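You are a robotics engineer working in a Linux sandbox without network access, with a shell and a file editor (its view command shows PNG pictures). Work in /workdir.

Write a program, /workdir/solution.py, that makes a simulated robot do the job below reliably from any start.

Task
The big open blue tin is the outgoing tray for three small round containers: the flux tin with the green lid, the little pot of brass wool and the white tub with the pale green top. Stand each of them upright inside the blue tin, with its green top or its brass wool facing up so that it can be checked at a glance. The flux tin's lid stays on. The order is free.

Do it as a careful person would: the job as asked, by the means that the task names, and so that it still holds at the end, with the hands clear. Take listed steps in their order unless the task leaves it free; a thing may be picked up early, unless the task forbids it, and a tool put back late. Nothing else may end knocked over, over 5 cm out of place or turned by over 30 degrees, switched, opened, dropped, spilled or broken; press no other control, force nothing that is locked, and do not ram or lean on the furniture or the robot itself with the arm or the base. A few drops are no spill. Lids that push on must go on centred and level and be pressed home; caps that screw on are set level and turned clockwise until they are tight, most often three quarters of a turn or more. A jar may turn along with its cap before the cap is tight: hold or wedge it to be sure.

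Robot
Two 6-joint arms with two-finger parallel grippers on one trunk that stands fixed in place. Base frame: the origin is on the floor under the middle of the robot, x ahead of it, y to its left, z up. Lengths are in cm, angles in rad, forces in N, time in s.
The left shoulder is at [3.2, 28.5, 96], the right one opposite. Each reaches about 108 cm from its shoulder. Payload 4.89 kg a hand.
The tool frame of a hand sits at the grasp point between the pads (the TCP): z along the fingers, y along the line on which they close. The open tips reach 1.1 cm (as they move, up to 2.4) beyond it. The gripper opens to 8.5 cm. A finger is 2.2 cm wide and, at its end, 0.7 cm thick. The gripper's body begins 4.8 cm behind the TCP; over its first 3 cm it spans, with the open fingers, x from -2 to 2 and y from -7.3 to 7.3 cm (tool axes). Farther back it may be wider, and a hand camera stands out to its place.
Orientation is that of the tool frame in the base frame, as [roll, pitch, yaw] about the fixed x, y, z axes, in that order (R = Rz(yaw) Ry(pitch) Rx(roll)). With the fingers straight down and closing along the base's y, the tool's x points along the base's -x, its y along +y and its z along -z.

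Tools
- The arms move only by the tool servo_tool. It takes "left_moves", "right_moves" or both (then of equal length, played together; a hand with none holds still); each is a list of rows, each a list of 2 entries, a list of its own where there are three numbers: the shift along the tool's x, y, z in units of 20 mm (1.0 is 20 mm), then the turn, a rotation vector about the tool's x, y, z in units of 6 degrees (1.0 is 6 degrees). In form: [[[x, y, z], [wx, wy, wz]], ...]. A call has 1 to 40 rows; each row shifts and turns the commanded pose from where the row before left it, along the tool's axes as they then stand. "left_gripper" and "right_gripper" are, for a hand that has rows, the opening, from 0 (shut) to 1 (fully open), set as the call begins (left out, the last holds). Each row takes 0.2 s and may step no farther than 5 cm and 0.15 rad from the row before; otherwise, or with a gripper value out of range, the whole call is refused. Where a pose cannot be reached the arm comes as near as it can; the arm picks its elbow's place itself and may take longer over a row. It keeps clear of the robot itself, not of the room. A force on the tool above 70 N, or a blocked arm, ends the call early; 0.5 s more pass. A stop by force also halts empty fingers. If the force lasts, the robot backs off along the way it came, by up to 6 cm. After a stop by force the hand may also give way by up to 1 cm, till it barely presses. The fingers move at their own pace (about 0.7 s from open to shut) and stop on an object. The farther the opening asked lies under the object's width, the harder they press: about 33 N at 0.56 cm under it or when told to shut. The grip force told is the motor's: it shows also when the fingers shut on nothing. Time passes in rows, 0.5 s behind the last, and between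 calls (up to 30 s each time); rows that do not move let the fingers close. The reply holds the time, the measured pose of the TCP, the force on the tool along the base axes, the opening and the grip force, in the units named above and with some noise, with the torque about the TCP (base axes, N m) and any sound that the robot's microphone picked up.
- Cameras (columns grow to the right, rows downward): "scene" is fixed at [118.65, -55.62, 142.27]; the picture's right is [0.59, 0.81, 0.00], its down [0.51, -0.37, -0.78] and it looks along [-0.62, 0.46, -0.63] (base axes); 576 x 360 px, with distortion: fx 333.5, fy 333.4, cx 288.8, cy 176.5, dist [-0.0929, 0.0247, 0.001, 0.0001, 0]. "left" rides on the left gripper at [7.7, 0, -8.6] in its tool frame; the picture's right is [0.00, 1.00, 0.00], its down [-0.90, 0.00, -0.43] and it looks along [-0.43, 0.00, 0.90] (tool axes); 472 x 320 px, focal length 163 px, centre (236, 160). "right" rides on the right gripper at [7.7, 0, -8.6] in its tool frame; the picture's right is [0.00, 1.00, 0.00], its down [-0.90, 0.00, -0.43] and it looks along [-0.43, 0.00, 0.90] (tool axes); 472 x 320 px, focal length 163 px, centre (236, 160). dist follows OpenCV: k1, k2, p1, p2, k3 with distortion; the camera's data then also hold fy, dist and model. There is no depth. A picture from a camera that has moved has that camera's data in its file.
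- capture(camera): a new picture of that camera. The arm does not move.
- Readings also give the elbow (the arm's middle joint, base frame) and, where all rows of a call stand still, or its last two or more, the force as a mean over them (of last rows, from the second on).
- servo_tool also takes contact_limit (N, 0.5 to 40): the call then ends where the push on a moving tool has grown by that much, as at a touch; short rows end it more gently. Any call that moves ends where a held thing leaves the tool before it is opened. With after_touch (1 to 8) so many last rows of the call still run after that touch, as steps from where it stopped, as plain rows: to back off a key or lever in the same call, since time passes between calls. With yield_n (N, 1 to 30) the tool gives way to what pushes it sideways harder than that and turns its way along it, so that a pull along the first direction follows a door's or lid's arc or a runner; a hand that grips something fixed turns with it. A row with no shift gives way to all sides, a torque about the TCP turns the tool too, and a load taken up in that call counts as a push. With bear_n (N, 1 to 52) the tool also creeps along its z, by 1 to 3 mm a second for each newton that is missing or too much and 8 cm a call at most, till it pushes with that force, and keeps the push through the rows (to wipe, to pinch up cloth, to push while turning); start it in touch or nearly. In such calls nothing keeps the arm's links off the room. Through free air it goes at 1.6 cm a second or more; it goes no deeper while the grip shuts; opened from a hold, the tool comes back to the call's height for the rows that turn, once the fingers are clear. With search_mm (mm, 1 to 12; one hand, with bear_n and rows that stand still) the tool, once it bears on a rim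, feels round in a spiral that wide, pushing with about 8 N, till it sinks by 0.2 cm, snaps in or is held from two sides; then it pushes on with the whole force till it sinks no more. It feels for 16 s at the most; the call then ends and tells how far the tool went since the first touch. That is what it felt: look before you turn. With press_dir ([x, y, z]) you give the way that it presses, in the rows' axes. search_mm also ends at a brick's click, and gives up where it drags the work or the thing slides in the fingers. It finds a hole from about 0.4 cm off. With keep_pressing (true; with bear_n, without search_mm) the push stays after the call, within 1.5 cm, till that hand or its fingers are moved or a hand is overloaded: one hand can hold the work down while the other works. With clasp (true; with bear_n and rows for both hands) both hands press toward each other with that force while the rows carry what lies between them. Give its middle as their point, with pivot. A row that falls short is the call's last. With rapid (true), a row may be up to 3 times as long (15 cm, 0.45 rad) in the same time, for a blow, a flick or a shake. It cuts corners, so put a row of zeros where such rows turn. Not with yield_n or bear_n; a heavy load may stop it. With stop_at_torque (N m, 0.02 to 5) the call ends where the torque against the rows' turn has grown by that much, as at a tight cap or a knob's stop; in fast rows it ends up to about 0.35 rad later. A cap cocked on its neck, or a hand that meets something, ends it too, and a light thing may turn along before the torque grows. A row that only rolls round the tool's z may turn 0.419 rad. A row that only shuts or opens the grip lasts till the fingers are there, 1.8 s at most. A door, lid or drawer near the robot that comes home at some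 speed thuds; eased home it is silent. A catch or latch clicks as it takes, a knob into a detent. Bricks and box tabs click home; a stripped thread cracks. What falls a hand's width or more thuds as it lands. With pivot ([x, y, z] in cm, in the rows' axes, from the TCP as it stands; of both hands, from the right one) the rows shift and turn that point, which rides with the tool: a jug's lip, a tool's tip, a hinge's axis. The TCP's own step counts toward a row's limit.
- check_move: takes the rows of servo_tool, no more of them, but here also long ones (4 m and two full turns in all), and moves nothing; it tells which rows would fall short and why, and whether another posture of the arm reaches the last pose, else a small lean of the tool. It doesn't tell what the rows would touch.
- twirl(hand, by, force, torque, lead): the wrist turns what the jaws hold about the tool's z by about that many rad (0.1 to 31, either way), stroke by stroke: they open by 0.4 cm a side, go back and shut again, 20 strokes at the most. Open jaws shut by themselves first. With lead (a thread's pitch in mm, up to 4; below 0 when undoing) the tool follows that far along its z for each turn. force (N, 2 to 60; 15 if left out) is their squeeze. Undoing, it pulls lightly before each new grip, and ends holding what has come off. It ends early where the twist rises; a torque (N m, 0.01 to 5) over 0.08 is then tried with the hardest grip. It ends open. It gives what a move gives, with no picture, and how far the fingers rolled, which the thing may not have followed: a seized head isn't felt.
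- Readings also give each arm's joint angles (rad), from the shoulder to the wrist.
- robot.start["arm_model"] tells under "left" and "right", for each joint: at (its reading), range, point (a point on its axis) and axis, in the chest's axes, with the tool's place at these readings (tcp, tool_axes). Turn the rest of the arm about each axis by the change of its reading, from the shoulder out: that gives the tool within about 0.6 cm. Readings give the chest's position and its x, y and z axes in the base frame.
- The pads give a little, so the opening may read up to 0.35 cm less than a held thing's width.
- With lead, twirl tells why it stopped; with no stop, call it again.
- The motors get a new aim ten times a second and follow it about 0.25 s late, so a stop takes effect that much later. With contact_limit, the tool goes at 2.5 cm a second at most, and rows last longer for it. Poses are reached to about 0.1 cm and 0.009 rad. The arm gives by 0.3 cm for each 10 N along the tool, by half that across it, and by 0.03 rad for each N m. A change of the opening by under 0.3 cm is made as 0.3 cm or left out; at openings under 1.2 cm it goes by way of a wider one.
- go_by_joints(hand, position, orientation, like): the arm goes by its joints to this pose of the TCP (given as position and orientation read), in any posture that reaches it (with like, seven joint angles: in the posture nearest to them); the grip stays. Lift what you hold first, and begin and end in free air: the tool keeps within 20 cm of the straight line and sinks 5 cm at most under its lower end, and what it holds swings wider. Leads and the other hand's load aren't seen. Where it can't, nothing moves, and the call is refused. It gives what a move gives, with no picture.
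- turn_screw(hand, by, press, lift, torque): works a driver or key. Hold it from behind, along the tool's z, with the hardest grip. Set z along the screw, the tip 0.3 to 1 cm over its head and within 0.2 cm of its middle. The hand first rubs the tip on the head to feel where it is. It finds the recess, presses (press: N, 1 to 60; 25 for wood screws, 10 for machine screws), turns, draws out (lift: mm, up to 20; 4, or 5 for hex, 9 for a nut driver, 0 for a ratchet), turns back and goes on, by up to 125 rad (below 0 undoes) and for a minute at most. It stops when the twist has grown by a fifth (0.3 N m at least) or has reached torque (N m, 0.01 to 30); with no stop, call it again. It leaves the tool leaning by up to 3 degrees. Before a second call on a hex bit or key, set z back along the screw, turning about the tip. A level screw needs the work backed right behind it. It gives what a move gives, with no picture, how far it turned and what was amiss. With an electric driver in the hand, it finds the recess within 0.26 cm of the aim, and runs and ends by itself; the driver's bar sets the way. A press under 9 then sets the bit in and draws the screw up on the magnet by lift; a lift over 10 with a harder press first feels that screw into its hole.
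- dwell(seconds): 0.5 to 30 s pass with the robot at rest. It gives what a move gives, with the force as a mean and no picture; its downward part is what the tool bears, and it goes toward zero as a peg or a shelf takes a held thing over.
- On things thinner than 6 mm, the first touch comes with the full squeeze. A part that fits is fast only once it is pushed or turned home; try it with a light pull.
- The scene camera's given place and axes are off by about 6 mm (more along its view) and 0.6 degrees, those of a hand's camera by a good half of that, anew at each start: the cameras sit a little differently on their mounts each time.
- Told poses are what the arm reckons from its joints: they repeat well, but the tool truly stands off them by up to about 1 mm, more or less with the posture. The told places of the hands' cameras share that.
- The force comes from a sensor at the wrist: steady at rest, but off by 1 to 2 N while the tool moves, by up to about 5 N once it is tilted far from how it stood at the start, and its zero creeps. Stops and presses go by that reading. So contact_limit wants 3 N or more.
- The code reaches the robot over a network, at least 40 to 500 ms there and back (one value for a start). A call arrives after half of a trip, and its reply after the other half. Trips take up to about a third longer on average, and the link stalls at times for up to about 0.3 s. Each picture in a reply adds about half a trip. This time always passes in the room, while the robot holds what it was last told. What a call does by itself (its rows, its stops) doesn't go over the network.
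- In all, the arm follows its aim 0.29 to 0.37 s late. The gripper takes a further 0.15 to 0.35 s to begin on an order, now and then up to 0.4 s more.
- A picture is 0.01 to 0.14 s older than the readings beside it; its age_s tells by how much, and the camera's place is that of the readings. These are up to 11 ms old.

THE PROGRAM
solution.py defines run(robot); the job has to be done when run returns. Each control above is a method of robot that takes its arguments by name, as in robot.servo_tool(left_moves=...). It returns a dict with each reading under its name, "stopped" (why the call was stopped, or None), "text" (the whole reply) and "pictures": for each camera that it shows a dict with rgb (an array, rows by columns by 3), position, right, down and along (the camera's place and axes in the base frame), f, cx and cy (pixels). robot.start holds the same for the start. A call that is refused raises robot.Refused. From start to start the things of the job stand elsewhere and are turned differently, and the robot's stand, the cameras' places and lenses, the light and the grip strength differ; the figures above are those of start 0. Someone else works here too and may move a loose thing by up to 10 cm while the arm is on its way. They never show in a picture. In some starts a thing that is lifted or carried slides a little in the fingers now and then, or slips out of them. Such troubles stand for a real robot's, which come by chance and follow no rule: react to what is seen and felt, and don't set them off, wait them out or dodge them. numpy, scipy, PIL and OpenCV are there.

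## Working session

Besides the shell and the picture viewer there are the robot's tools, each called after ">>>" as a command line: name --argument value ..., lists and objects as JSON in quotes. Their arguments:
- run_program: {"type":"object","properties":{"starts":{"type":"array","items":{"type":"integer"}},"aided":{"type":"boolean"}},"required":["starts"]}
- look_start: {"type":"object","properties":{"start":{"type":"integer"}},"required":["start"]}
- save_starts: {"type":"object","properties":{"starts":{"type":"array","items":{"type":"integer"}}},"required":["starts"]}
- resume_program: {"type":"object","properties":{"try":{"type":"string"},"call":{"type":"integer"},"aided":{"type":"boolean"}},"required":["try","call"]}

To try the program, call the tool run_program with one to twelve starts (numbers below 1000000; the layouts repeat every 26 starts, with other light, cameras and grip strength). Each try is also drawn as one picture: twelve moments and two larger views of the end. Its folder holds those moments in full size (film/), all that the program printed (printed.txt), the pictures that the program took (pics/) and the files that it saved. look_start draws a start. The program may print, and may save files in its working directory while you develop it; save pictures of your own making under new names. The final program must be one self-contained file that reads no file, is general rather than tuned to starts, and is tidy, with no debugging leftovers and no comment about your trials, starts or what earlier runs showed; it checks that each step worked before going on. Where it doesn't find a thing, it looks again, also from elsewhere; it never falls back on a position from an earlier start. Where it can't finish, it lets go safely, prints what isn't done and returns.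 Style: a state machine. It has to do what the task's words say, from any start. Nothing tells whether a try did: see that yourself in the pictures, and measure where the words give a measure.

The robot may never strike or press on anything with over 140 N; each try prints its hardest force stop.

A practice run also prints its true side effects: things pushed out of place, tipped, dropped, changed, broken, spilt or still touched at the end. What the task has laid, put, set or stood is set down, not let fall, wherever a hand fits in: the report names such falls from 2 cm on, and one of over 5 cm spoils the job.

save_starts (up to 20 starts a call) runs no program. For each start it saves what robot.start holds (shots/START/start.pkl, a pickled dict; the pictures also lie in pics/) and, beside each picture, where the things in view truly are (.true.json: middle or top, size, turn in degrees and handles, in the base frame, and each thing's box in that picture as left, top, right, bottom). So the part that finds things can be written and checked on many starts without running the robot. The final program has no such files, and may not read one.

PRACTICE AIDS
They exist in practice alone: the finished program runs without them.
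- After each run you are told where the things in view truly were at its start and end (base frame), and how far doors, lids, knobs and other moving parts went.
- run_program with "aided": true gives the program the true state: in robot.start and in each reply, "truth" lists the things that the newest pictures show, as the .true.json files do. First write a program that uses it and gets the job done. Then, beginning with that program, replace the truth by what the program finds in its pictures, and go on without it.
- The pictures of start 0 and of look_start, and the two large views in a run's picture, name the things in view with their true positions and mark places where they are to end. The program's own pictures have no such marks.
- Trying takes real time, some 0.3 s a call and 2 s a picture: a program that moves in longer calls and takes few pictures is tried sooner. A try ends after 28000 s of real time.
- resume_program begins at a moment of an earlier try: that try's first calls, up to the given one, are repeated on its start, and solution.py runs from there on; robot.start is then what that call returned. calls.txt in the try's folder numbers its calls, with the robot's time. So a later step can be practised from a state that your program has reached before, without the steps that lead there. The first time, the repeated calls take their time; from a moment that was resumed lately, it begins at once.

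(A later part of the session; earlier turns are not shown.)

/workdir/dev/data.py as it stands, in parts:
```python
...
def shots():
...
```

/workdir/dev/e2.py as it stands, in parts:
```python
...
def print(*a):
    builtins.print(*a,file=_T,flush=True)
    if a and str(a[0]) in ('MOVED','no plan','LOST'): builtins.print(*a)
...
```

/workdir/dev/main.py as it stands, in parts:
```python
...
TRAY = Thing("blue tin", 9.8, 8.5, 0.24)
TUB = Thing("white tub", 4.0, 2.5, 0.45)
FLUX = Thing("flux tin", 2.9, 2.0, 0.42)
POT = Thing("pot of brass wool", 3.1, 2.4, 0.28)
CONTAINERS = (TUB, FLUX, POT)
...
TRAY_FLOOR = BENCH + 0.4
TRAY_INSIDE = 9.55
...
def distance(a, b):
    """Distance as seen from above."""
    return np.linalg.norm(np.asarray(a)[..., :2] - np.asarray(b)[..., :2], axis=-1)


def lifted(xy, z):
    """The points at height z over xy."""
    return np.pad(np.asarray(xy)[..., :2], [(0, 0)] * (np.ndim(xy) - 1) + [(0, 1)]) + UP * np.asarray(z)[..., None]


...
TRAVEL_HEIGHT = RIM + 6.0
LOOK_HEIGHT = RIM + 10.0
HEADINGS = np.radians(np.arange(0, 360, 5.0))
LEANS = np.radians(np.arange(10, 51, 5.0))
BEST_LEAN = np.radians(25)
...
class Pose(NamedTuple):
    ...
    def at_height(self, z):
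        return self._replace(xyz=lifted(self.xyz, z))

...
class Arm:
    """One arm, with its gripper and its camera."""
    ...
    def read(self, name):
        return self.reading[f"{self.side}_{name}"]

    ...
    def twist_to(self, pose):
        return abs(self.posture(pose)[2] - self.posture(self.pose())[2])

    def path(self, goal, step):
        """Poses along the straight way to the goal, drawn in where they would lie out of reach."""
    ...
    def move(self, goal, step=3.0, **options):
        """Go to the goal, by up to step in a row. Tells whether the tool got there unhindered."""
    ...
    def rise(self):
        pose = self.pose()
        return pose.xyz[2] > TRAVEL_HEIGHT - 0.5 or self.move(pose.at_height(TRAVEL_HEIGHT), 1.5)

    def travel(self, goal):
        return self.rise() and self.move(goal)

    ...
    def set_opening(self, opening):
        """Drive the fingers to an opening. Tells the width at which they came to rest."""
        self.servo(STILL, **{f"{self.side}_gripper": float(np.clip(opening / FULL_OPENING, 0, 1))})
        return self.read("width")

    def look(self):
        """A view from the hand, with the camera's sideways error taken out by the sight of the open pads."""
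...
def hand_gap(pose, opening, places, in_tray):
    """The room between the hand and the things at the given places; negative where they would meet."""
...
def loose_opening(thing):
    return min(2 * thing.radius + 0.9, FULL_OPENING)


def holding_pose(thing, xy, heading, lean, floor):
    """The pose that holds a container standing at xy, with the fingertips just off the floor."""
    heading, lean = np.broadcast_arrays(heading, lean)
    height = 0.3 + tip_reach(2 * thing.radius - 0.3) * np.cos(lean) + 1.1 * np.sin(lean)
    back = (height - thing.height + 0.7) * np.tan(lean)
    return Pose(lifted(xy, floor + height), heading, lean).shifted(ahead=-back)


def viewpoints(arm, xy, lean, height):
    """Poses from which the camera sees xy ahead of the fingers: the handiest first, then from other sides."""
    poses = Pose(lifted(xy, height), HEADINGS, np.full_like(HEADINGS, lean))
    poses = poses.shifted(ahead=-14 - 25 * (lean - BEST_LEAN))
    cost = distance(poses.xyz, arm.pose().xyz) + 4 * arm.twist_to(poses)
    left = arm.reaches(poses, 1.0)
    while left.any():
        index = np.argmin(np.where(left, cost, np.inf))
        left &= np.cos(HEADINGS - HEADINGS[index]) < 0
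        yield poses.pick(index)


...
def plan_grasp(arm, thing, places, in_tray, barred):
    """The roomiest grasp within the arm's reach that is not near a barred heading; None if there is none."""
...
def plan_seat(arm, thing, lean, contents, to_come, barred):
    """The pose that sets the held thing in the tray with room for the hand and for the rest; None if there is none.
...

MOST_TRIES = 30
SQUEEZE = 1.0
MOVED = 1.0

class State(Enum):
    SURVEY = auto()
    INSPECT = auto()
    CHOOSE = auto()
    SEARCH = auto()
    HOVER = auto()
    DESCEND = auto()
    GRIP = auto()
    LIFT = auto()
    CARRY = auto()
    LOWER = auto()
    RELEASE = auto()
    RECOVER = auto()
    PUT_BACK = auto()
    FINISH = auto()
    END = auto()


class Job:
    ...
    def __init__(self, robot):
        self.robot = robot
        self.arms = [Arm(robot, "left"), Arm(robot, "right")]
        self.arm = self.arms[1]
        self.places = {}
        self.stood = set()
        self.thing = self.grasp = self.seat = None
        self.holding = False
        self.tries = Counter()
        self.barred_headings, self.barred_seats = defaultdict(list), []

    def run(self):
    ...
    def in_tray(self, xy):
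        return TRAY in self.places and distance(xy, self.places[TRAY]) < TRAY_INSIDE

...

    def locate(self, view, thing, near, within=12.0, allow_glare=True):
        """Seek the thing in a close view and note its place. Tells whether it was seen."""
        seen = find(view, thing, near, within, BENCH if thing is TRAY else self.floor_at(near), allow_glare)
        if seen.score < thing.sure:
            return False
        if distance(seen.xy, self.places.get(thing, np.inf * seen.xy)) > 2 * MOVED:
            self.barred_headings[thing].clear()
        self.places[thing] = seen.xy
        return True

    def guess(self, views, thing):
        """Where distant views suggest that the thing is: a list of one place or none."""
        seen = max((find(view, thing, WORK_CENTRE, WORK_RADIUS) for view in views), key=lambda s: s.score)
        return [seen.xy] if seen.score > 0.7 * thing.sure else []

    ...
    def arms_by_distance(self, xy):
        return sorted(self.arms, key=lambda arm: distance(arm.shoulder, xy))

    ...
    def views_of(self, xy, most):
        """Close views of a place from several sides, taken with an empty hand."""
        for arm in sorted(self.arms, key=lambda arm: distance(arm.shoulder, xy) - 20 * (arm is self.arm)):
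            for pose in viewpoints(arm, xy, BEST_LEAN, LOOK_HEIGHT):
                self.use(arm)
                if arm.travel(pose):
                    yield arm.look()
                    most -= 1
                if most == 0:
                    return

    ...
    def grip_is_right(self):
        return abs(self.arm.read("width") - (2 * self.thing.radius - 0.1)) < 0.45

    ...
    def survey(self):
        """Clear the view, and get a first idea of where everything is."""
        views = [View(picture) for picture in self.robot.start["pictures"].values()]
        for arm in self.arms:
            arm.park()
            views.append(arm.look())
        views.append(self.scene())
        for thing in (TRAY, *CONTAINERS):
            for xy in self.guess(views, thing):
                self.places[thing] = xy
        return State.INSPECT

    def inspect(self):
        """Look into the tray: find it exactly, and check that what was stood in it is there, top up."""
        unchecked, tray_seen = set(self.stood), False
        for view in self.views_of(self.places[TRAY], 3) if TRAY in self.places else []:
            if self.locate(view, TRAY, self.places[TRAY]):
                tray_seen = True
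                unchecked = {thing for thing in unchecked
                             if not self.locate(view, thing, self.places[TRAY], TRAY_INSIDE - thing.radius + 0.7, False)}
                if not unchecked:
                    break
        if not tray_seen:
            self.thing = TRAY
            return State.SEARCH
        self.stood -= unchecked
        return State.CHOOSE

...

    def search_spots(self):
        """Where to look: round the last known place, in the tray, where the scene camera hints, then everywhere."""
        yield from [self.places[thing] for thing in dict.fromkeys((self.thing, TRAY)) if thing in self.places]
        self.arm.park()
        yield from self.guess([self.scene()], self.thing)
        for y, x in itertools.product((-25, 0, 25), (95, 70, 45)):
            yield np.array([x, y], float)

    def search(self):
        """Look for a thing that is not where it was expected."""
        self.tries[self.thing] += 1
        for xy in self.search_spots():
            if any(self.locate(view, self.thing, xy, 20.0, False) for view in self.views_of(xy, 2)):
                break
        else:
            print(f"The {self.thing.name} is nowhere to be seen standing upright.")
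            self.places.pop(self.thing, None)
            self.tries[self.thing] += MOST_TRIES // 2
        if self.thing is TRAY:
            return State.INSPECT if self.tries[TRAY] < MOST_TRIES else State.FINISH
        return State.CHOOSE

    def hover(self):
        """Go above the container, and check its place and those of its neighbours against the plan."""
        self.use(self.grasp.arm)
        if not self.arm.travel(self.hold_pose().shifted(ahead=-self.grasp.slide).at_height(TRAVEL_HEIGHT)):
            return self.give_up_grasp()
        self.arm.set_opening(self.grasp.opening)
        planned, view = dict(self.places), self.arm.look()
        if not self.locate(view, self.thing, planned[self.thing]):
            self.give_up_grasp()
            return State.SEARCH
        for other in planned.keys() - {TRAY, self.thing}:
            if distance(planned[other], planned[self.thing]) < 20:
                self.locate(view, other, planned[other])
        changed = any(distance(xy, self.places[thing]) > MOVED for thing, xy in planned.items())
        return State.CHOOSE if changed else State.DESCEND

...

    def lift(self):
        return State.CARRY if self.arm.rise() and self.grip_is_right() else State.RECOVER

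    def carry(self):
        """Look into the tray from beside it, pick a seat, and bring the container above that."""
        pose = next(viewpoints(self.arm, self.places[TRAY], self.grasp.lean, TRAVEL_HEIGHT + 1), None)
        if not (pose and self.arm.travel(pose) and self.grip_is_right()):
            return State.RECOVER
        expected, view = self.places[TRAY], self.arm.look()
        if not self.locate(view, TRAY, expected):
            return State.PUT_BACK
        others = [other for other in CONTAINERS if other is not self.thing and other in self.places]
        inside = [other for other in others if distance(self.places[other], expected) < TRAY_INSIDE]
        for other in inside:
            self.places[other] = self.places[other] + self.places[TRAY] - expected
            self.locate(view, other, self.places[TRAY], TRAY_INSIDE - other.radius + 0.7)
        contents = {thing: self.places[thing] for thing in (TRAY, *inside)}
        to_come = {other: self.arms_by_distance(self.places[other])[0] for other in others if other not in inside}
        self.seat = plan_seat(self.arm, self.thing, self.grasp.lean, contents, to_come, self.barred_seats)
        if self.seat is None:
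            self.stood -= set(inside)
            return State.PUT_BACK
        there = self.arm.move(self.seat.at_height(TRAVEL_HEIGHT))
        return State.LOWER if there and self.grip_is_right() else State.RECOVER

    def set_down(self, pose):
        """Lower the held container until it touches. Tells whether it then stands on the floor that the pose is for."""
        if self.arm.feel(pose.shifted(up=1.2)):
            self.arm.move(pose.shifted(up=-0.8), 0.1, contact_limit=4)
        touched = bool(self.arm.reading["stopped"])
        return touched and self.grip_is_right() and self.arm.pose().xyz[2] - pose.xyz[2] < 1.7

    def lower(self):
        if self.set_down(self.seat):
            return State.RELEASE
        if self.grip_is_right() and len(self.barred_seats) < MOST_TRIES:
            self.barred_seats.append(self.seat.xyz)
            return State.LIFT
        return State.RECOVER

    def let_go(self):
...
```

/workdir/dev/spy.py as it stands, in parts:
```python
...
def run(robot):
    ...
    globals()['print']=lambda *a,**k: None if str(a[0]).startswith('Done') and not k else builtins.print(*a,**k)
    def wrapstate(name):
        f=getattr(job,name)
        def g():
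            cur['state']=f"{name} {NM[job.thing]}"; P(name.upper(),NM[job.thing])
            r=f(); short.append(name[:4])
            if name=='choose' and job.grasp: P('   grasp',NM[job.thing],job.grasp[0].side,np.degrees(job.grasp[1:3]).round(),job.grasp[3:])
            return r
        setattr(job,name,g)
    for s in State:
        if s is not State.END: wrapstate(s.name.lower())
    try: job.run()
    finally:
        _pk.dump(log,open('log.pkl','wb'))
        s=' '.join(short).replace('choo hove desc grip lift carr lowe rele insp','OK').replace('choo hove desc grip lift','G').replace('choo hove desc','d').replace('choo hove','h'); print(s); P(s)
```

View /workdir/start0/pics/000_scene.png

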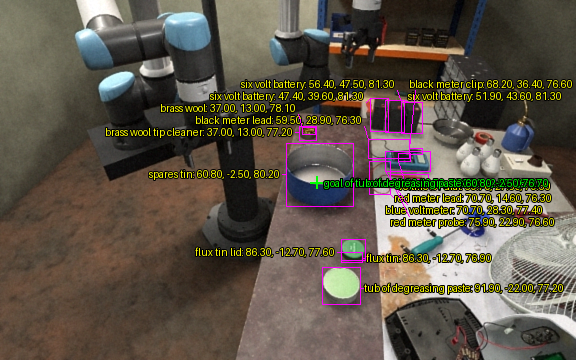

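```bash
cd /workdir; ls runs/008_start30; cat runs/008_start30/trace.txt | head -120; cat dev/data.py
```

```text
calls.txt
film
film.png
log.pkl
pics
printed.txt
solution.py
trace.txt
SURVEY -
   left n=8 t=2.4 [ 44.98  31.97 106.06] h180 l-0 slack 37.6 F [-0.2, 0.0, 0.7] w 8.51 gf 0.0 
   pic 0 left
   right n=7 t=4.9 [ 44.93 -32.   106.  ] h-180 l-0 slack 37.7 F [0.3, 0.1, -0.1] w 8.51 gf 0.0 
   pic 1 right
   pic 2 scene
     find tray within 60 score 0.98 ok [ 70.3 -14.6] err [-0.8  0.6] z 76.0 tilt 0
     find tray within 60 score 0.82 ok [ 71.2 -15.2] err [0.1 0. ] z 76.0 tilt 0
     find tray within 60 score 0.88 ok [ 71.2 -14.9] err [0.1 0.3] z 76.0 tilt 0
     find tray within 60 score 0.80 ok [ 70.9 -14.9] err [-0.2  0.3] z 76.0 tilt 0
     find tray within 60 score 0.48 ok [ 71.5 -15.2] err [0.4 0. ] z 76.0 tilt 0
     find tray within 60 score 0.96 ok [ 70.3 -14.6] err [-0.8  0.6] z 76.0 tilt 0
     find tub within 60 score 1.07 ok [100.  -33.8] err [-0.6  0.4] z 76.0 tilt 0
     find tub within 60 score 0.33 NO [101.5 -34.7] err [ 0.9 -0.5] z 76.0 tilt 0
     find tub within 60 score 0.47 ok [100.3 -33.5] err [-0.3  0.7] z 76.0 tilt 0
     find tub within 60 score 0.08 NO [76.3 19.9] err [-24.3  54.1] z 76.0 tilt 0
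     find tub within 60 score 0.09 NO [102.1 -34.7] err [ 1.5 -0.5] z 76.0 tilt 0
     find tub within 60 score 1.05 ok [100.  -33.8] err [-0.6  0.4] z 76.0 tilt 0
     find flux within 60 score 1.09 ok [ 92.8 -19.4] err [-0.5  0.4] z 76.0 tilt 0
     find flux within 60 score 0.22 NO [ 93.7 -20.9] err [ 0.4 -1.1] z 76.0 tilt 0
     find flux within 60 score 0.89 ok [ 93.1 -19.1] err [-0.2  0.7] z 76.0 tilt 0
     find flux within 60 score 0.13 NO [57.7 12.4] err [-35.6  32.2] z 76.0 tilt 0
     find flux within 60 score 0.87 ok [ 93.7 -20. ] err [ 0.4 -0.2] z 76.0 tilt 0
     find flux within 60 score 1.09 ok [ 92.8 -19.4] err [-0.5  0.4] z 76.0 tilt 0
     find pot within 60 score 0.73 ok [56.8 13.3] err [-0.7  0.9] z 76.0 tilt 0
     find pot within 60 score 0.06 NO [102.7 -34.4] err [ 45.2 -46.8] z 76.0 tilt 0
     find pot within 60 score 0.54 ok [57.4 12.7] err [-0.1  0.3] z 76.0 tilt 0
     find pot within 60 score 0.60 ok [57.4 12.7] err [-0.1  0.3] z 76.0 tilt 0
     find pot within 60 score 0.65 ok [58. 13.] err [0.5 0.6] z 76.0 tilt 0
     find pot within 60 score 0.72 ok [56.8 13.3] err [-0.7  0.9] z 76.0 tilt 0
INSPECT -
   right n=19 t=13.7 [ 60.34 -24.49  94.44] h45 l25 slack 40.9 F [0.0, 0.7, 0.0] w 8.51 gf 0.1 
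   pic 3 right
     find tray within 12 score 0.44 ok [ 71.16 -15.03] err [0.06 0.17] z 76.0 tilt 0
CHOOSE -
   grasp tub right [45. 25.] (4.0, 8.5, 76.0)
HOVER tub
   right n=13 t=17.6 [ 97.09 -36.74  90.51] h45 l25 slack 7.2 F [-0.1, 0.7, 0.3] w 8.51 gf 0.1 
   right n=2 t=18.9 [ 97.08 -36.76  90.49] h45 l25 slack 7.2 F [0.2, 0.6, 0.0] w 8.51 gf 0.0 
   pic 4 right
     find tub within 12 score 1.07 ok [100.56 -34.22] err [-0.04 -0.02] z 76.0 tilt 0
     find flux within 12 score 1.10 ok [ 93.33 -19.75] err [0.03 0.05] z 76.0 tilt 0
DESCEND tub
   right n=17 t=23.6 [ 97.77 -37.03  82.13] h45 l25 slack 7.8 F [0.2, 1.0, 0.4] w 8.51 gf 0.0 
   pic 5 right
     find tub within 12 score 1.06 ok [100.68 -34.22] err [ 0.08 -0.02] z 76.0 tilt 0
   right n=9 t=26.7 [ 97.71 -37.21  78.01] h45 l25 slack 7.9 F [0.2, 0.9, 0.5] w 8.51 gf 0.1 
   pic 6 right
     find tub within 12 score 0.65 ok [100.8  -34.34] err [ 0.2  -0.14] z 76.0 tilt 0
GRIP tub
   right n=1 t=28.2 [ 97.91 -37.24  78.05] h45 l25 slack 7.7 F [-0.2, 1.0, 0.5] w 8.51 gf 0.0 
   right n=8 t=30.7 [100.7  -34.45  78.02] h45 l25 slack 4.9 F [0.0, 0.6, -0.1] w 8.51 gf 0.1 
   right n=2 t=32.3 [100.68 -34.46  78.07] h45 l25 slack 5.0 F [-0.1, 0.5, 0.2] w 7.89 gf 35.0 
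   pic 7 right
     find tub within 3 score 0.99 ok [100.72 -34.42] err [ 0.02 -0.12] z 76.0 tilt 0
LIFT tub
   right n=9 t=35.4 [100.75 -34.39  90.46] h45 l25 slack 3.8 F [0.3, 0.7, -1.6] w 7.89 gf 34.9 
CARRY tub
   right n=13 t=38.8 [ 81.05 -24.97  91.54] h135 l25 slack 6.4 F [-0.4, -0.1, -2.1] w 7.89 gf 34.2 
   pic 8 right
     find tray within 12 score 0.42 ok [ 70.91 -15.03] err [-0.19  0.17] z 76.0 tilt 0
   right n=7 t=41.6 [ 68.01 -12.19  90.43] h135 l25 slack 16.9 F [-0.2, -0.4, -1.9] w 7.89 gf 34.6 
LOWER tub
   right n=22 t=46.9 [ 68.13 -12.29  79.75] h135 l25 slack 19.1 F [-0.6, -0.6, -1.5] w 7.89 gf 35.3 
   right n=22 t=51.1 [ 68.02 -12.16  78.49] h135 l25 slack 19.3 F [0.1, 0.1, 0.2] w 7.89 gf 34.8 stopped in row 17 (right hand): the force on the tool changed by as much as was asked; the commanded pose now 
RELEASE tub
   right n=2 t=52.5 [ 68.01 -12.16  78.49] h135 l25 slack 19.3 F [-0.1, -0.3, -0.1] w 8.51 gf 0.0 
   right n=9 t=55.1 [ 68.   -12.19  90.44] h135 l25 slack 16.9 F [0.0, -0.5, -0.8] w 8.51 gf 0.1 
   right n=2 t=56.4 [ 68.   -12.18  90.42] h135 l25 slack 16.9 F [-0.1, -0.4, -0.6] w 8.51 gf 0.2 
INSPECT tub
   right n=7 t=58.6 [ 80.86 -24.98  94.62] h135 l25 slack 5.8 F [-0.8, -0.3, -0.4] w 8.51 gf 0.0 
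   pic 9 right
     find tray within 12 score 0.65 ok [ 71.05 -15.03] err [-0.05  0.17] z 76.0 tilt 0
     find tub within 6 score 1.01 ok [ 67.71 -11.86] err [-0.19  0.24] z 76.3 tilt 0
CHOOSE tub
   grasp flux right [100.  25.] (4.0, 8.5, 76.0)
HOVER flux
   right n=5 t=61.0 [ 94.11 -24.16  90.44] h100 l25 slack 0.5 F [0.2, 0.4, -0.1] w 8.51 gf 0.1 
   right n=2 t=62.3 [ 94.11 -24.19  90.45] h100 l25 slack 0.5 F [-0.1, 0.4, -0.2] w 8.51 gf 0.1 
   pic 10 right
     find flux within 12 score 1.11 ok [ 93.33 -19.75] err [0.03 0.05] z 76.0 tilt 0
DESCEND flux
   right n=16 t=66.7 [ 94.08 -24.29  82.67] h100 l25 slack 1.9 F [0.2, 0.2, 0.3] w 8.51 gf 0.1 
   pic 11 right
     find flux within 12 score 1.11 ok [ 93.33 -19.75] err [0.03 0.05] z 76.0 tilt 0
   right n=9 t=69.8 [ 94.21 -24.24  78.55] h100 l25 slack 2.1 F [0.0, 0.5, -0.1] w 8.51 gf 0.1 
   pic 12 right
     find flux within 12 score 1.10 ok [ 93.33 -19.63] err [0.03 0.17] z 76.0 tilt 0
GRIP flux
   right n=1 t=71.3 [ 94.14 -24.11  78.6 ] h100 l25 slack 2.2 F [-0.1, 0.4, -0.3] w 8.51 gf 0.1 
   right n=8 t=73.8 [ 93.44 -20.22  78.67] h100 l25 slack 2.6 F [0.3, -0.4, -0.4] w 8.51 gf 0.0 
   right n=2 t=75.4 [ 93.44 -20.2   78.67] h100 l25 slack 2.6 F [0.2, -0.4, 0.5] w 5.89 gf 38.4 
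   pic 13 right
     find flux within 3 score 1.01 ok [ 93.41 -19.79] err [0.01 0.01] z 76.0 tilt 0
LIFT flux
   right n=8 t=78.3 [ 93.48 -20.27  90.46] h100 l25 slack 0.9 F [0.2, -0.3, -1.1] w 5.89 gf 38.6 
CARRY flux
   right n=7 t=80.5 [ 83.13 -22.07  91.43] h150 l25 slack 2.0 F [0.0, -0.3, -0.6] w 5.89 gf 38.9 
   pic 14 right
     find tray within 12 score 0.49 ok [ 70.92 -15.03] err [-0.18  0.17] z 76.0 tilt 0
     find tub within 6 score 1.03 ok [ 67.75 -11.86] err [-0.15  0.24] z 76.3 tilt 0
   right n=16 t=85.2 [ 70.6  -19.42  90.53] h-95 l25 slack 17.1 F [-0.4, -0.7, 0.3] w 5.89 gf 39.1 
LOWER flux
   right n=21 t=90.4 [ 70.58 -19.44  80.12] h-95 l25 slack 19.1 F [-0.4, -0.4, 0.8] w 5.89 gf 38.0 
   right n=20 t=93.9 [ 70.64 -19.44  79.04] h-95 l25 slack 19.2 F [0.0, -0.2, 2.0] w 5.89 gf 38.7 stopped in row 14 (right hand): the force on the tool changed by as much as was asked; the commanded pose now 
RELEASE flux
   right n=2 t=95.5 [ 70.64 -19.44  79.04] h-95 l25 slack 19.2 F [0.0, -0.5, 1.5] w 6.72 gf 0.1 
   right n=8 t=98.0 [ 70.61 -19.42  90.51] h-95 l25 slack 17.0 F [-0.2, -0.2, 0.9] w 6.72 gf 0.1 
   right n=2 t=99.8 [ 70.61 -19.42  90.5 ] h-95 l25 slack 17.0 F [-0.1, -0.1, 0.8] w 8.51 gf 0.0 
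INSPECT flux
   right n=7 t=102.1 [72.1  -1.12 94.53] h-95 l25 slack 4.8 F [-0.6, -0.9, 0.9] w 8.51 gf 0.1 
   pic 15 right
     find tray within 12 score 0.51 ok [ 70.92 -15.32] err [-0.18 -0.12] z 76.0 tilt 0
     find flux within 7 score 1.01 ok [ 70.39 -20.  ] err [-0.21 -0.2 ] z 76.4 tilt 0
     find tub within 6 score 1.03 ok [ 67.74 -12.14] err [-0.16 -0.04] z 76.3 tilt 0
CHOOSE flux
   grasp pot left [180.  25.] (4.0, 8.5, 76.0)
HOVER pot
   right n=15 t=106.5 [ 44.96 -31.99 105.99] h-180 l-0 slack 37.7 F [-0.3, 0.2, 0.2] w 8.51 gf 0.0 
   left n=10 t=109.5 [61.18 13.26 90.36] h-180 l25 slack 17.3 F [-1.3, -0.3, 0.4] w 8.51 gf 0.1 
import pickle,json,glob,os,numpy as np
KEY={'tub of degreasing paste':'tub','brass wool tip cleaner':'pot','flux tin':'flux','flux tin lid':'flux','spares tin':'tray'}
def shots():
    lay={}
    S=sorted(int(x) for x in os.listdir('/workdir/shots'))
    for s in S:
        for t in json.load(open(f'/workdir/shots/{s}/pics/000_scene.true.json'))['things']:
            if t['name'] in KEY: lay.setdefault(s%26,{})[KEY[t['name']]]=np.array(t['centre'][:2])
    lay[18].setdefault('flux',np.array([86.3,-12.7])); lay[23].setdefault('flux',np.array([89.8,-16.2]))
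    for s in S:
        d=pickle.load(open(f'/workdir/shots/{s}/start.pkl','rb'))
        for c,p in d['pictures'].items():
            yield dict(run=f's{s}',cam=c,tag='start',pic=p,held=None,width=8.5,true={k:(v,76.0,0) for k,v in lay[s%26].items()})
def runs(pat='/workdir/runs/00[45]_*/log.pkl'):
    for f in sorted(glob.glob(pat)):
        cur={}
        for l in pickle.load(open(f,'rb')):
            for n,(c,tilt) in l['truth'].items():
                half={'tub of degreasing paste':1.25,'brass wool tip cleaner':1.2,'flux tin':0.9,'flux tin lid':1.6,'spares tin':4.25}[n]
                cur[KEY[n]]=(np.array(c[:2]),c[2]-half,tilt)
            yield dict(run=f.split('/')[-2],cam=l['cam'],tag=l['tag'],pic=l['pic'],held=l['held'],width=l['width'],frame=l['frame'],true=dict(cur))
```

```bash
cd /workdir; cp dev/main.py dev/main_008.py; python3 - <<'EOF'
s=open('dev/main.py').read()
def rep(a,b):
    global s
    assert s.count(a)==1,(s.count(a),a)
    s=s.replace(a,b)
rep("LEANS = np.radians(np.arange(10, 51, 5.0))","LEANS = np.radians(np.arange(10, 46, 5.0))")
rep('''def viewpoints(arm, xy, lean, height):
    """Poses from which the camera sees xy ahead of the fingers: the handiest first, then from other sides."""''',
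'''def viewpoints(arm, xy, lean, height, origin):
    """Poses from which the camera sees xy ahead of the fingers: first from the origin's side, then from others."""''')
rep("cost = distance(poses.xyz, arm.pose().xyz) + 4 * arm.twist_to(poses)","cost = distance(poses.xyz, origin) + 4 * arm.twist_to(poses)")
rep("viewpoints(arm, xy, BEST_LEAN, LOOK_HEIGHT):","viewpoints(arm, xy, BEST_LEAN, LOOK_HEIGHT, arm.pose().xyz):")
rep("    CARRY = auto()\n","    CARRY = auto()\n    ALIGN = auto()\n")
rep('''    def guess(self, views, thing):''','''    def locate_in_tray(self, view, thing, allow_glare=True):
        return self.locate(view, thing, self.places[TRAY], TRAY_INSIDE - thing.radius + 0.7, allow_glare)

    def guess(self, views, thing):''')
rep('''    def locate(self, view, thing, near,''','''    def others_in_tray(self):
        return [other for other in CONTAINERS
                if other is not self.thing and other in self.places and self.in_tray(self.places[other])]

    def locate(self, view, thing, near,''')
rep('''                self.places[thing] = xy
        return State.INSPECT
''','''                self.places[thing] = xy
        return State.INSPECT if TRAY in self.places else State.SEARCH
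''')
rep("        self.thing = self.grasp = self.seat = None\n","        self.thing = TRAY\n        self.grasp = self.seat = None\n")
a=s.index("        unchecked, tray_seen = set(self.stood), False"); b=s.index("    def search_spots")
s=s[:a]+'''        self.thing, state = TRAY, State.SEARCH
        unchecked = set(self.stood)
        for view in self.views_of(self.places[TRAY], 3):
            if self.locate(view, TRAY, self.places[TRAY]):
                state = State.CHOOSE
                unchecked = {thing for thing in unchecked if not self.locate_in_tray(view, thing, allow_glare=False)}
                if not unchecked:
                    break
        self.stood -= unchecked
        return state

    def choose(self):
        """Take up the next container that an arm can grasp, first any that lies in the tray without being set down."""
        waiting = [thing for thing in CONTAINERS if thing not in self.stood and self.tries[thing] < MOST_TRIES]
        if not waiting:
            return State.FINISH
        for thing in sorted(waiting, key=lambda thing: thing in self.places and not self.in_tray(self.places[thing])):
            self.thing = thing
            if thing not in self.places:
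                return State.SEARCH
            xy = self.places[thing]
            for arm in self.arms_by_distance(xy):
                self.grasp = plan_grasp(arm, thing, self.places, self.in_tray(xy), self.barred_headings[thing])
                if self.grasp:
                    self.tries[thing] += 1
                    return State.HOVER
        self.barred_headings[self.thing].clear()
        self.tries[self.thing] += MOST_TRIES // 4
        return State.SEARCH

'''+s[b:]
rep('''        if self.thing is TRAY:
            return State.INSPECT if self.tries[TRAY] < MOST_TRIES else State.FINISH
        return State.CHOOSE
''','''        if self.thing is not TRAY:
            return State.CHOOSE
        if self.tries[TRAY] >= MOST_TRIES:
            return State.FINISH
        return State.INSPECT if TRAY in self.places else State.SEARCH
''')
rep('''            if distance(planned[other], planned[self.thing]) < 20:
                self.locate(view, other, planned[other])
''','''            same_side_of_wall = self.in_tray(planned[other]) == self.in_tray(planned[self.thing])
            if same_side_of_wall and distance(planned[other], planned[self.thing]) < 20:
                self.locate(view, other, planned[other], 6.0)
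''')
a=s.index("    def lift(self):"); b=s.index("    def set_down")
s=s[:a]+'''    def lift(self):
        if not (self.arm.rise() and self.grip_is_right()):
            return State.RECOVER
        return State.ALIGN if self.in_tray(self.places[self.thing]) else State.CARRY

    def carry(self):
        """Bring the container up to the tray, and see from there where the tray and its contents are now."""
        expected, inside = self.places[TRAY], self.others_in_tray()
        pose = next(viewpoints(self.arm, expected, self.grasp.lean, TRAVEL_HEIGHT + 1, self.places[self.thing]), None)
        if not (pose and self.arm.travel(pose) and self.grip_is_right()):
            return State.RECOVER
        view = self.arm.look()
        if not self.locate(view, TRAY, expected):
            return State.PUT_BACK
        for other in inside:
            self.places[other] = self.places[other] + self.places[TRAY] - expected
            self.locate_in_tray(view, other)
        return State.ALIGN

    def align(self):
        """Pick a seat in the tray and bring the container above it; if there is none, the rest must be set anew."""
        contents = {thing: self.places[thing] for thing in (TRAY, *self.others_in_tray())}
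        to_come = {other: self.arms_by_distance(xy)[0] for other, xy in self.places.items()
                   if other is not self.thing and other not in contents}
        self.seat = plan_seat(self.arm, self.thing, self.grasp.lean, contents, to_come, self.barred_seats)
        if self.seat is None:
            self.stood.clear()
            return State.PUT_BACK
        there = self.arm.move(self.seat.at_height(TRAVEL_HEIGHT))
        return State.LOWER if there and self.grip_is_right() else State.RECOVER

'''+s[b:]
rep('''        if self.grip_is_right() and len(self.barred_seats) < MOST_TRIES:
            self.barred_seats.append(self.seat.xyz)
            return State.LIFT
        return State.RECOVER
''','''        self.barred_seats.append(self.seat.xyz)
        return State.LIFT if self.grip_is_right() and len(self.barred_seats) < MOST_SEATS else State.RECOVER
''')
rep("MOST_TRIES = 30\n","MOST_TRIES = 30\nMOST_SEATS = 5\n")
rep('''        self.holding = False
        self.places[self.thing] = self.arm.pose().xyz[:2]
''','''        self.holding = False
        self.barred_seats.clear()
        self.places[self.thing] = self.arm.pose().xyz[:2]
''')
open('dev/main.py','w').write(s)
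s=open('dev/spy.py').read()
s=s.replace("lift carr lowe rele","lift carr alig lowe rele")
open('dev/spy.py','w').write(s)
EOF
awk 'length>120' dev/main.py; cat dev/main.py dev/spy.py > solution.py; python3 -c "import solution"
```

```text
(no output)
```

```bash
cd /workdir; cat > /tmp/seat.py <<'EOF'
import sys; sys.path[:0]=['/workdir/dev']
from data import *
exec(open('/workdir/dev/main.py').read())
from multiprocessing import Pool
class Rb: pass
L={}
for d in shots():
    if d['cam']=='scene' and int(d['run'][1:])<26: L[int(d['run'][1:])]={k:v[0] for k,v in d['true'].items()}
TH={'tub':TUB,'flux':FLUX,'pot':POT,'tray':TRAY}
def one(args):
    s,order,seed=args
    r=Rb(); r.start=pickle.load(open(f'/workdir/shots/{s}/start.pkl','rb')); arms=[Arm(r,'left'),Arm(r,'right')]
    by=lambda xy: sorted(arms,key=lambda a:distance(a.shoulder,xy))
    P={TH[k]:v.copy() for k,v in L[s].items()}
    rng=np.random.default_rng(seed)
    if seed:
        for t in CONTAINERS:
            for _ in range(50):
                a=rng.uniform(0,6.28); q=P[t]+rng.uniform(0,10)*np.array([np.cos(a),np.sin(a)])
                if all(distance(q,P[o])>t.radius+o.radius+1.0 for o in P if o is not t) and distance(by(q)[0].shoulder,q)<105.5: P[t]=q; break
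    inside=[]; out=[]; left=list(order)
    while left:
        for t in left:
            g=None
            for a in by(P[t]):
                g=plan_grasp(a,t,P,False,[])
                if g: break
            if g: break
        if not g: return (s,seed,[t.name[:4] for t in order],'NO GRASP',[(t.name,P[t].round(1),round(float(distance(P[t],P[TRAY])-9.8-t.radius),1)) for t in left])
        left.remove(t)
        contents={k:P[k] for k in (TRAY,*inside)}
        seat=plan_seat(g.arm,t,g.lean,contents,{o:by(P[o])[0] for o in left},[])
        if seat is None: return (s,seed,[t.name[:4] for t in order],'NO SEAT',t.name,np.degrees(g.lean))
        hp=holding_pose(t,np.zeros(2),seat.heading,seat.lean,TRAY_FLOOR)
        P[t]=(seat.xyz-hp.xyz)[:2]
        gap=min([float(hand_gap(seat,loose_opening(t),contents,True)),TRAY_INSIDE-t.radius-distance(P[t],P[TRAY])]+[distance(P[t],P[o])-t.radius-o.radius for o in inside])
        inside.append(t); out.append(round(gap,2))
        if next(viewpoints(g.arm,P[TRAY],g.lean,TRAVEL_HEIGHT+1,P[t]),None) is None: return (s,seed,'','NO VIEW',t.name)
    # regrasp of each in the tray
    re=[any(plan_grasp(a,t,P,True,[]) for a in arms) for t in CONTAINERS]
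    return (s,seed,[t.name[:4] for t in order],'ok',out,re)
if __name__=='__main__':
    jobs=[(s,o,0) for s in L for o in itertools.permutations(CONTAINERS)]+[(s,CONTAINERS,1+s*100+k) for s in L for k in range(12)]
    def idx(j): return (j[0],[CONTAINERS.index(t) for t in j[1]],j[2])
    def w(j): return one((j[0],[CONTAINERS[i] for i in j[1]],j[2]))
    with Pool(os.cpu_count()) as p: R=p.map(w,[idx(j) for j in jobs])
    for r in R:
        if r[3]!='ok' or min(r[4])<0.7 or not all(r[5]): print(r)
    g=np.array([r[4] for r in R if r[3]=='ok']); print(len(R),len(g),np.percentile(g,[0,5,50],axis=0))
EOF
nproc; time OMP_NUM_THREADS=1 python3 /tmp/seat.py | tail -60
```

```text
2
468 468 [[0.8  0.8  0.8 ]
 [1.31 1.31 1.19]
 [1.32 1.4  1.31]]
real	3m53.958s
user	7m20.229s
sys	0m17.958s
```

```bash
cd /workdir; python3 - <<'EOF'
import re,glob,numpy as np
sc={}
for f in glob.glob('runs/00[78]_*/trace.txt'):
    st=None
    for l in open(f):
        if l[0].isupper(): st=l.split()[0]
        m=re.match(r'\s+find (\w+) within (\d+) score ([\d.]+)',l)
        if m and m[1]=='tray' and st!='SURVEY': sc.setdefault(st,[]).append(float(m[3]))
for k,v in sc.items(): print(k,len(v),np.percentile(v,[0,5,25,50,100]))
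EOF
cat > dev/fault.py <<'EOF'
FAULT={'mode':'tin'}
EOF
python3 - <<'EOF'
s=open('/workdir/dev/spy.py').read()
s=s.replace("""    def wrapstate(name):""","""    F=globals().get('FAULT'); rng=np.random.default_rng(int(robot.start['pictures']['scene']['rgb'].sum())%10**6)
    if F:
        mode=F['mode'] if isinstance(F['mode'],str) else rng.choice(F['mode']); victim=CONTAINERS[rng.integers(3)]; fired=[]
        builtins.print('FAULT',mode,NM[victim])
        def drop(a):
            fired.append(1); P('   DROP',mode); a.set_opening(8.5); a.set_opening(2*victim.radius-SQUEEZE)
        _move=Arm.move
        def move(a,goal,*x,**k):
            st=cur['state'].split()[0]; hit=job.thing is victim and not fired
            if hit and mode=='rim' and st=='align':
                c=job.places[TRAY]; p=a.pose(); d=p.xyz[:2]-c
                _move(a,p._replace(xyz=lifted(c+d/np.linalg.norm(d)*rng.uniform(7,13),p.xyz[2]))); drop(a)
            r=_move(a,goal,*x,**k)
            if hit and not fired and (mode,st) in (('tin','align'),('view','carry')): drop(a)
            return r
        Arm.move=move
        if mode=='noseat':
            _ps=plan_seat
            def ps(arm,thing,*a):
                if thing is victim and not fired: fired.append(1); return None
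                return _ps(arm,thing,*a)
            globals()['plan_seat']=ps
        if mode=='blind':
            _g=job.guess; n=[0]
            job.guess=lambda views,thing: [] if thing is victim else _g(views,thing)
        if mode=='blindtray':
            _g=job.guess
            job.guess=lambda views,thing: [] if thing is TRAY else _g(views,thing)
    def wrapstate(name):""")
open('/workdir/dev/spy.py','w').write(s)
EOF
cat dev/main.py dev/fault.py dev/spy.py > solution.py; python3 -c "import solution"
```

```text
INSPECT 97 [0.4  0.45 0.49 0.54 0.76]
CARRY 71 [0.3  0.39 0.44 0.49 0.6 ]
```

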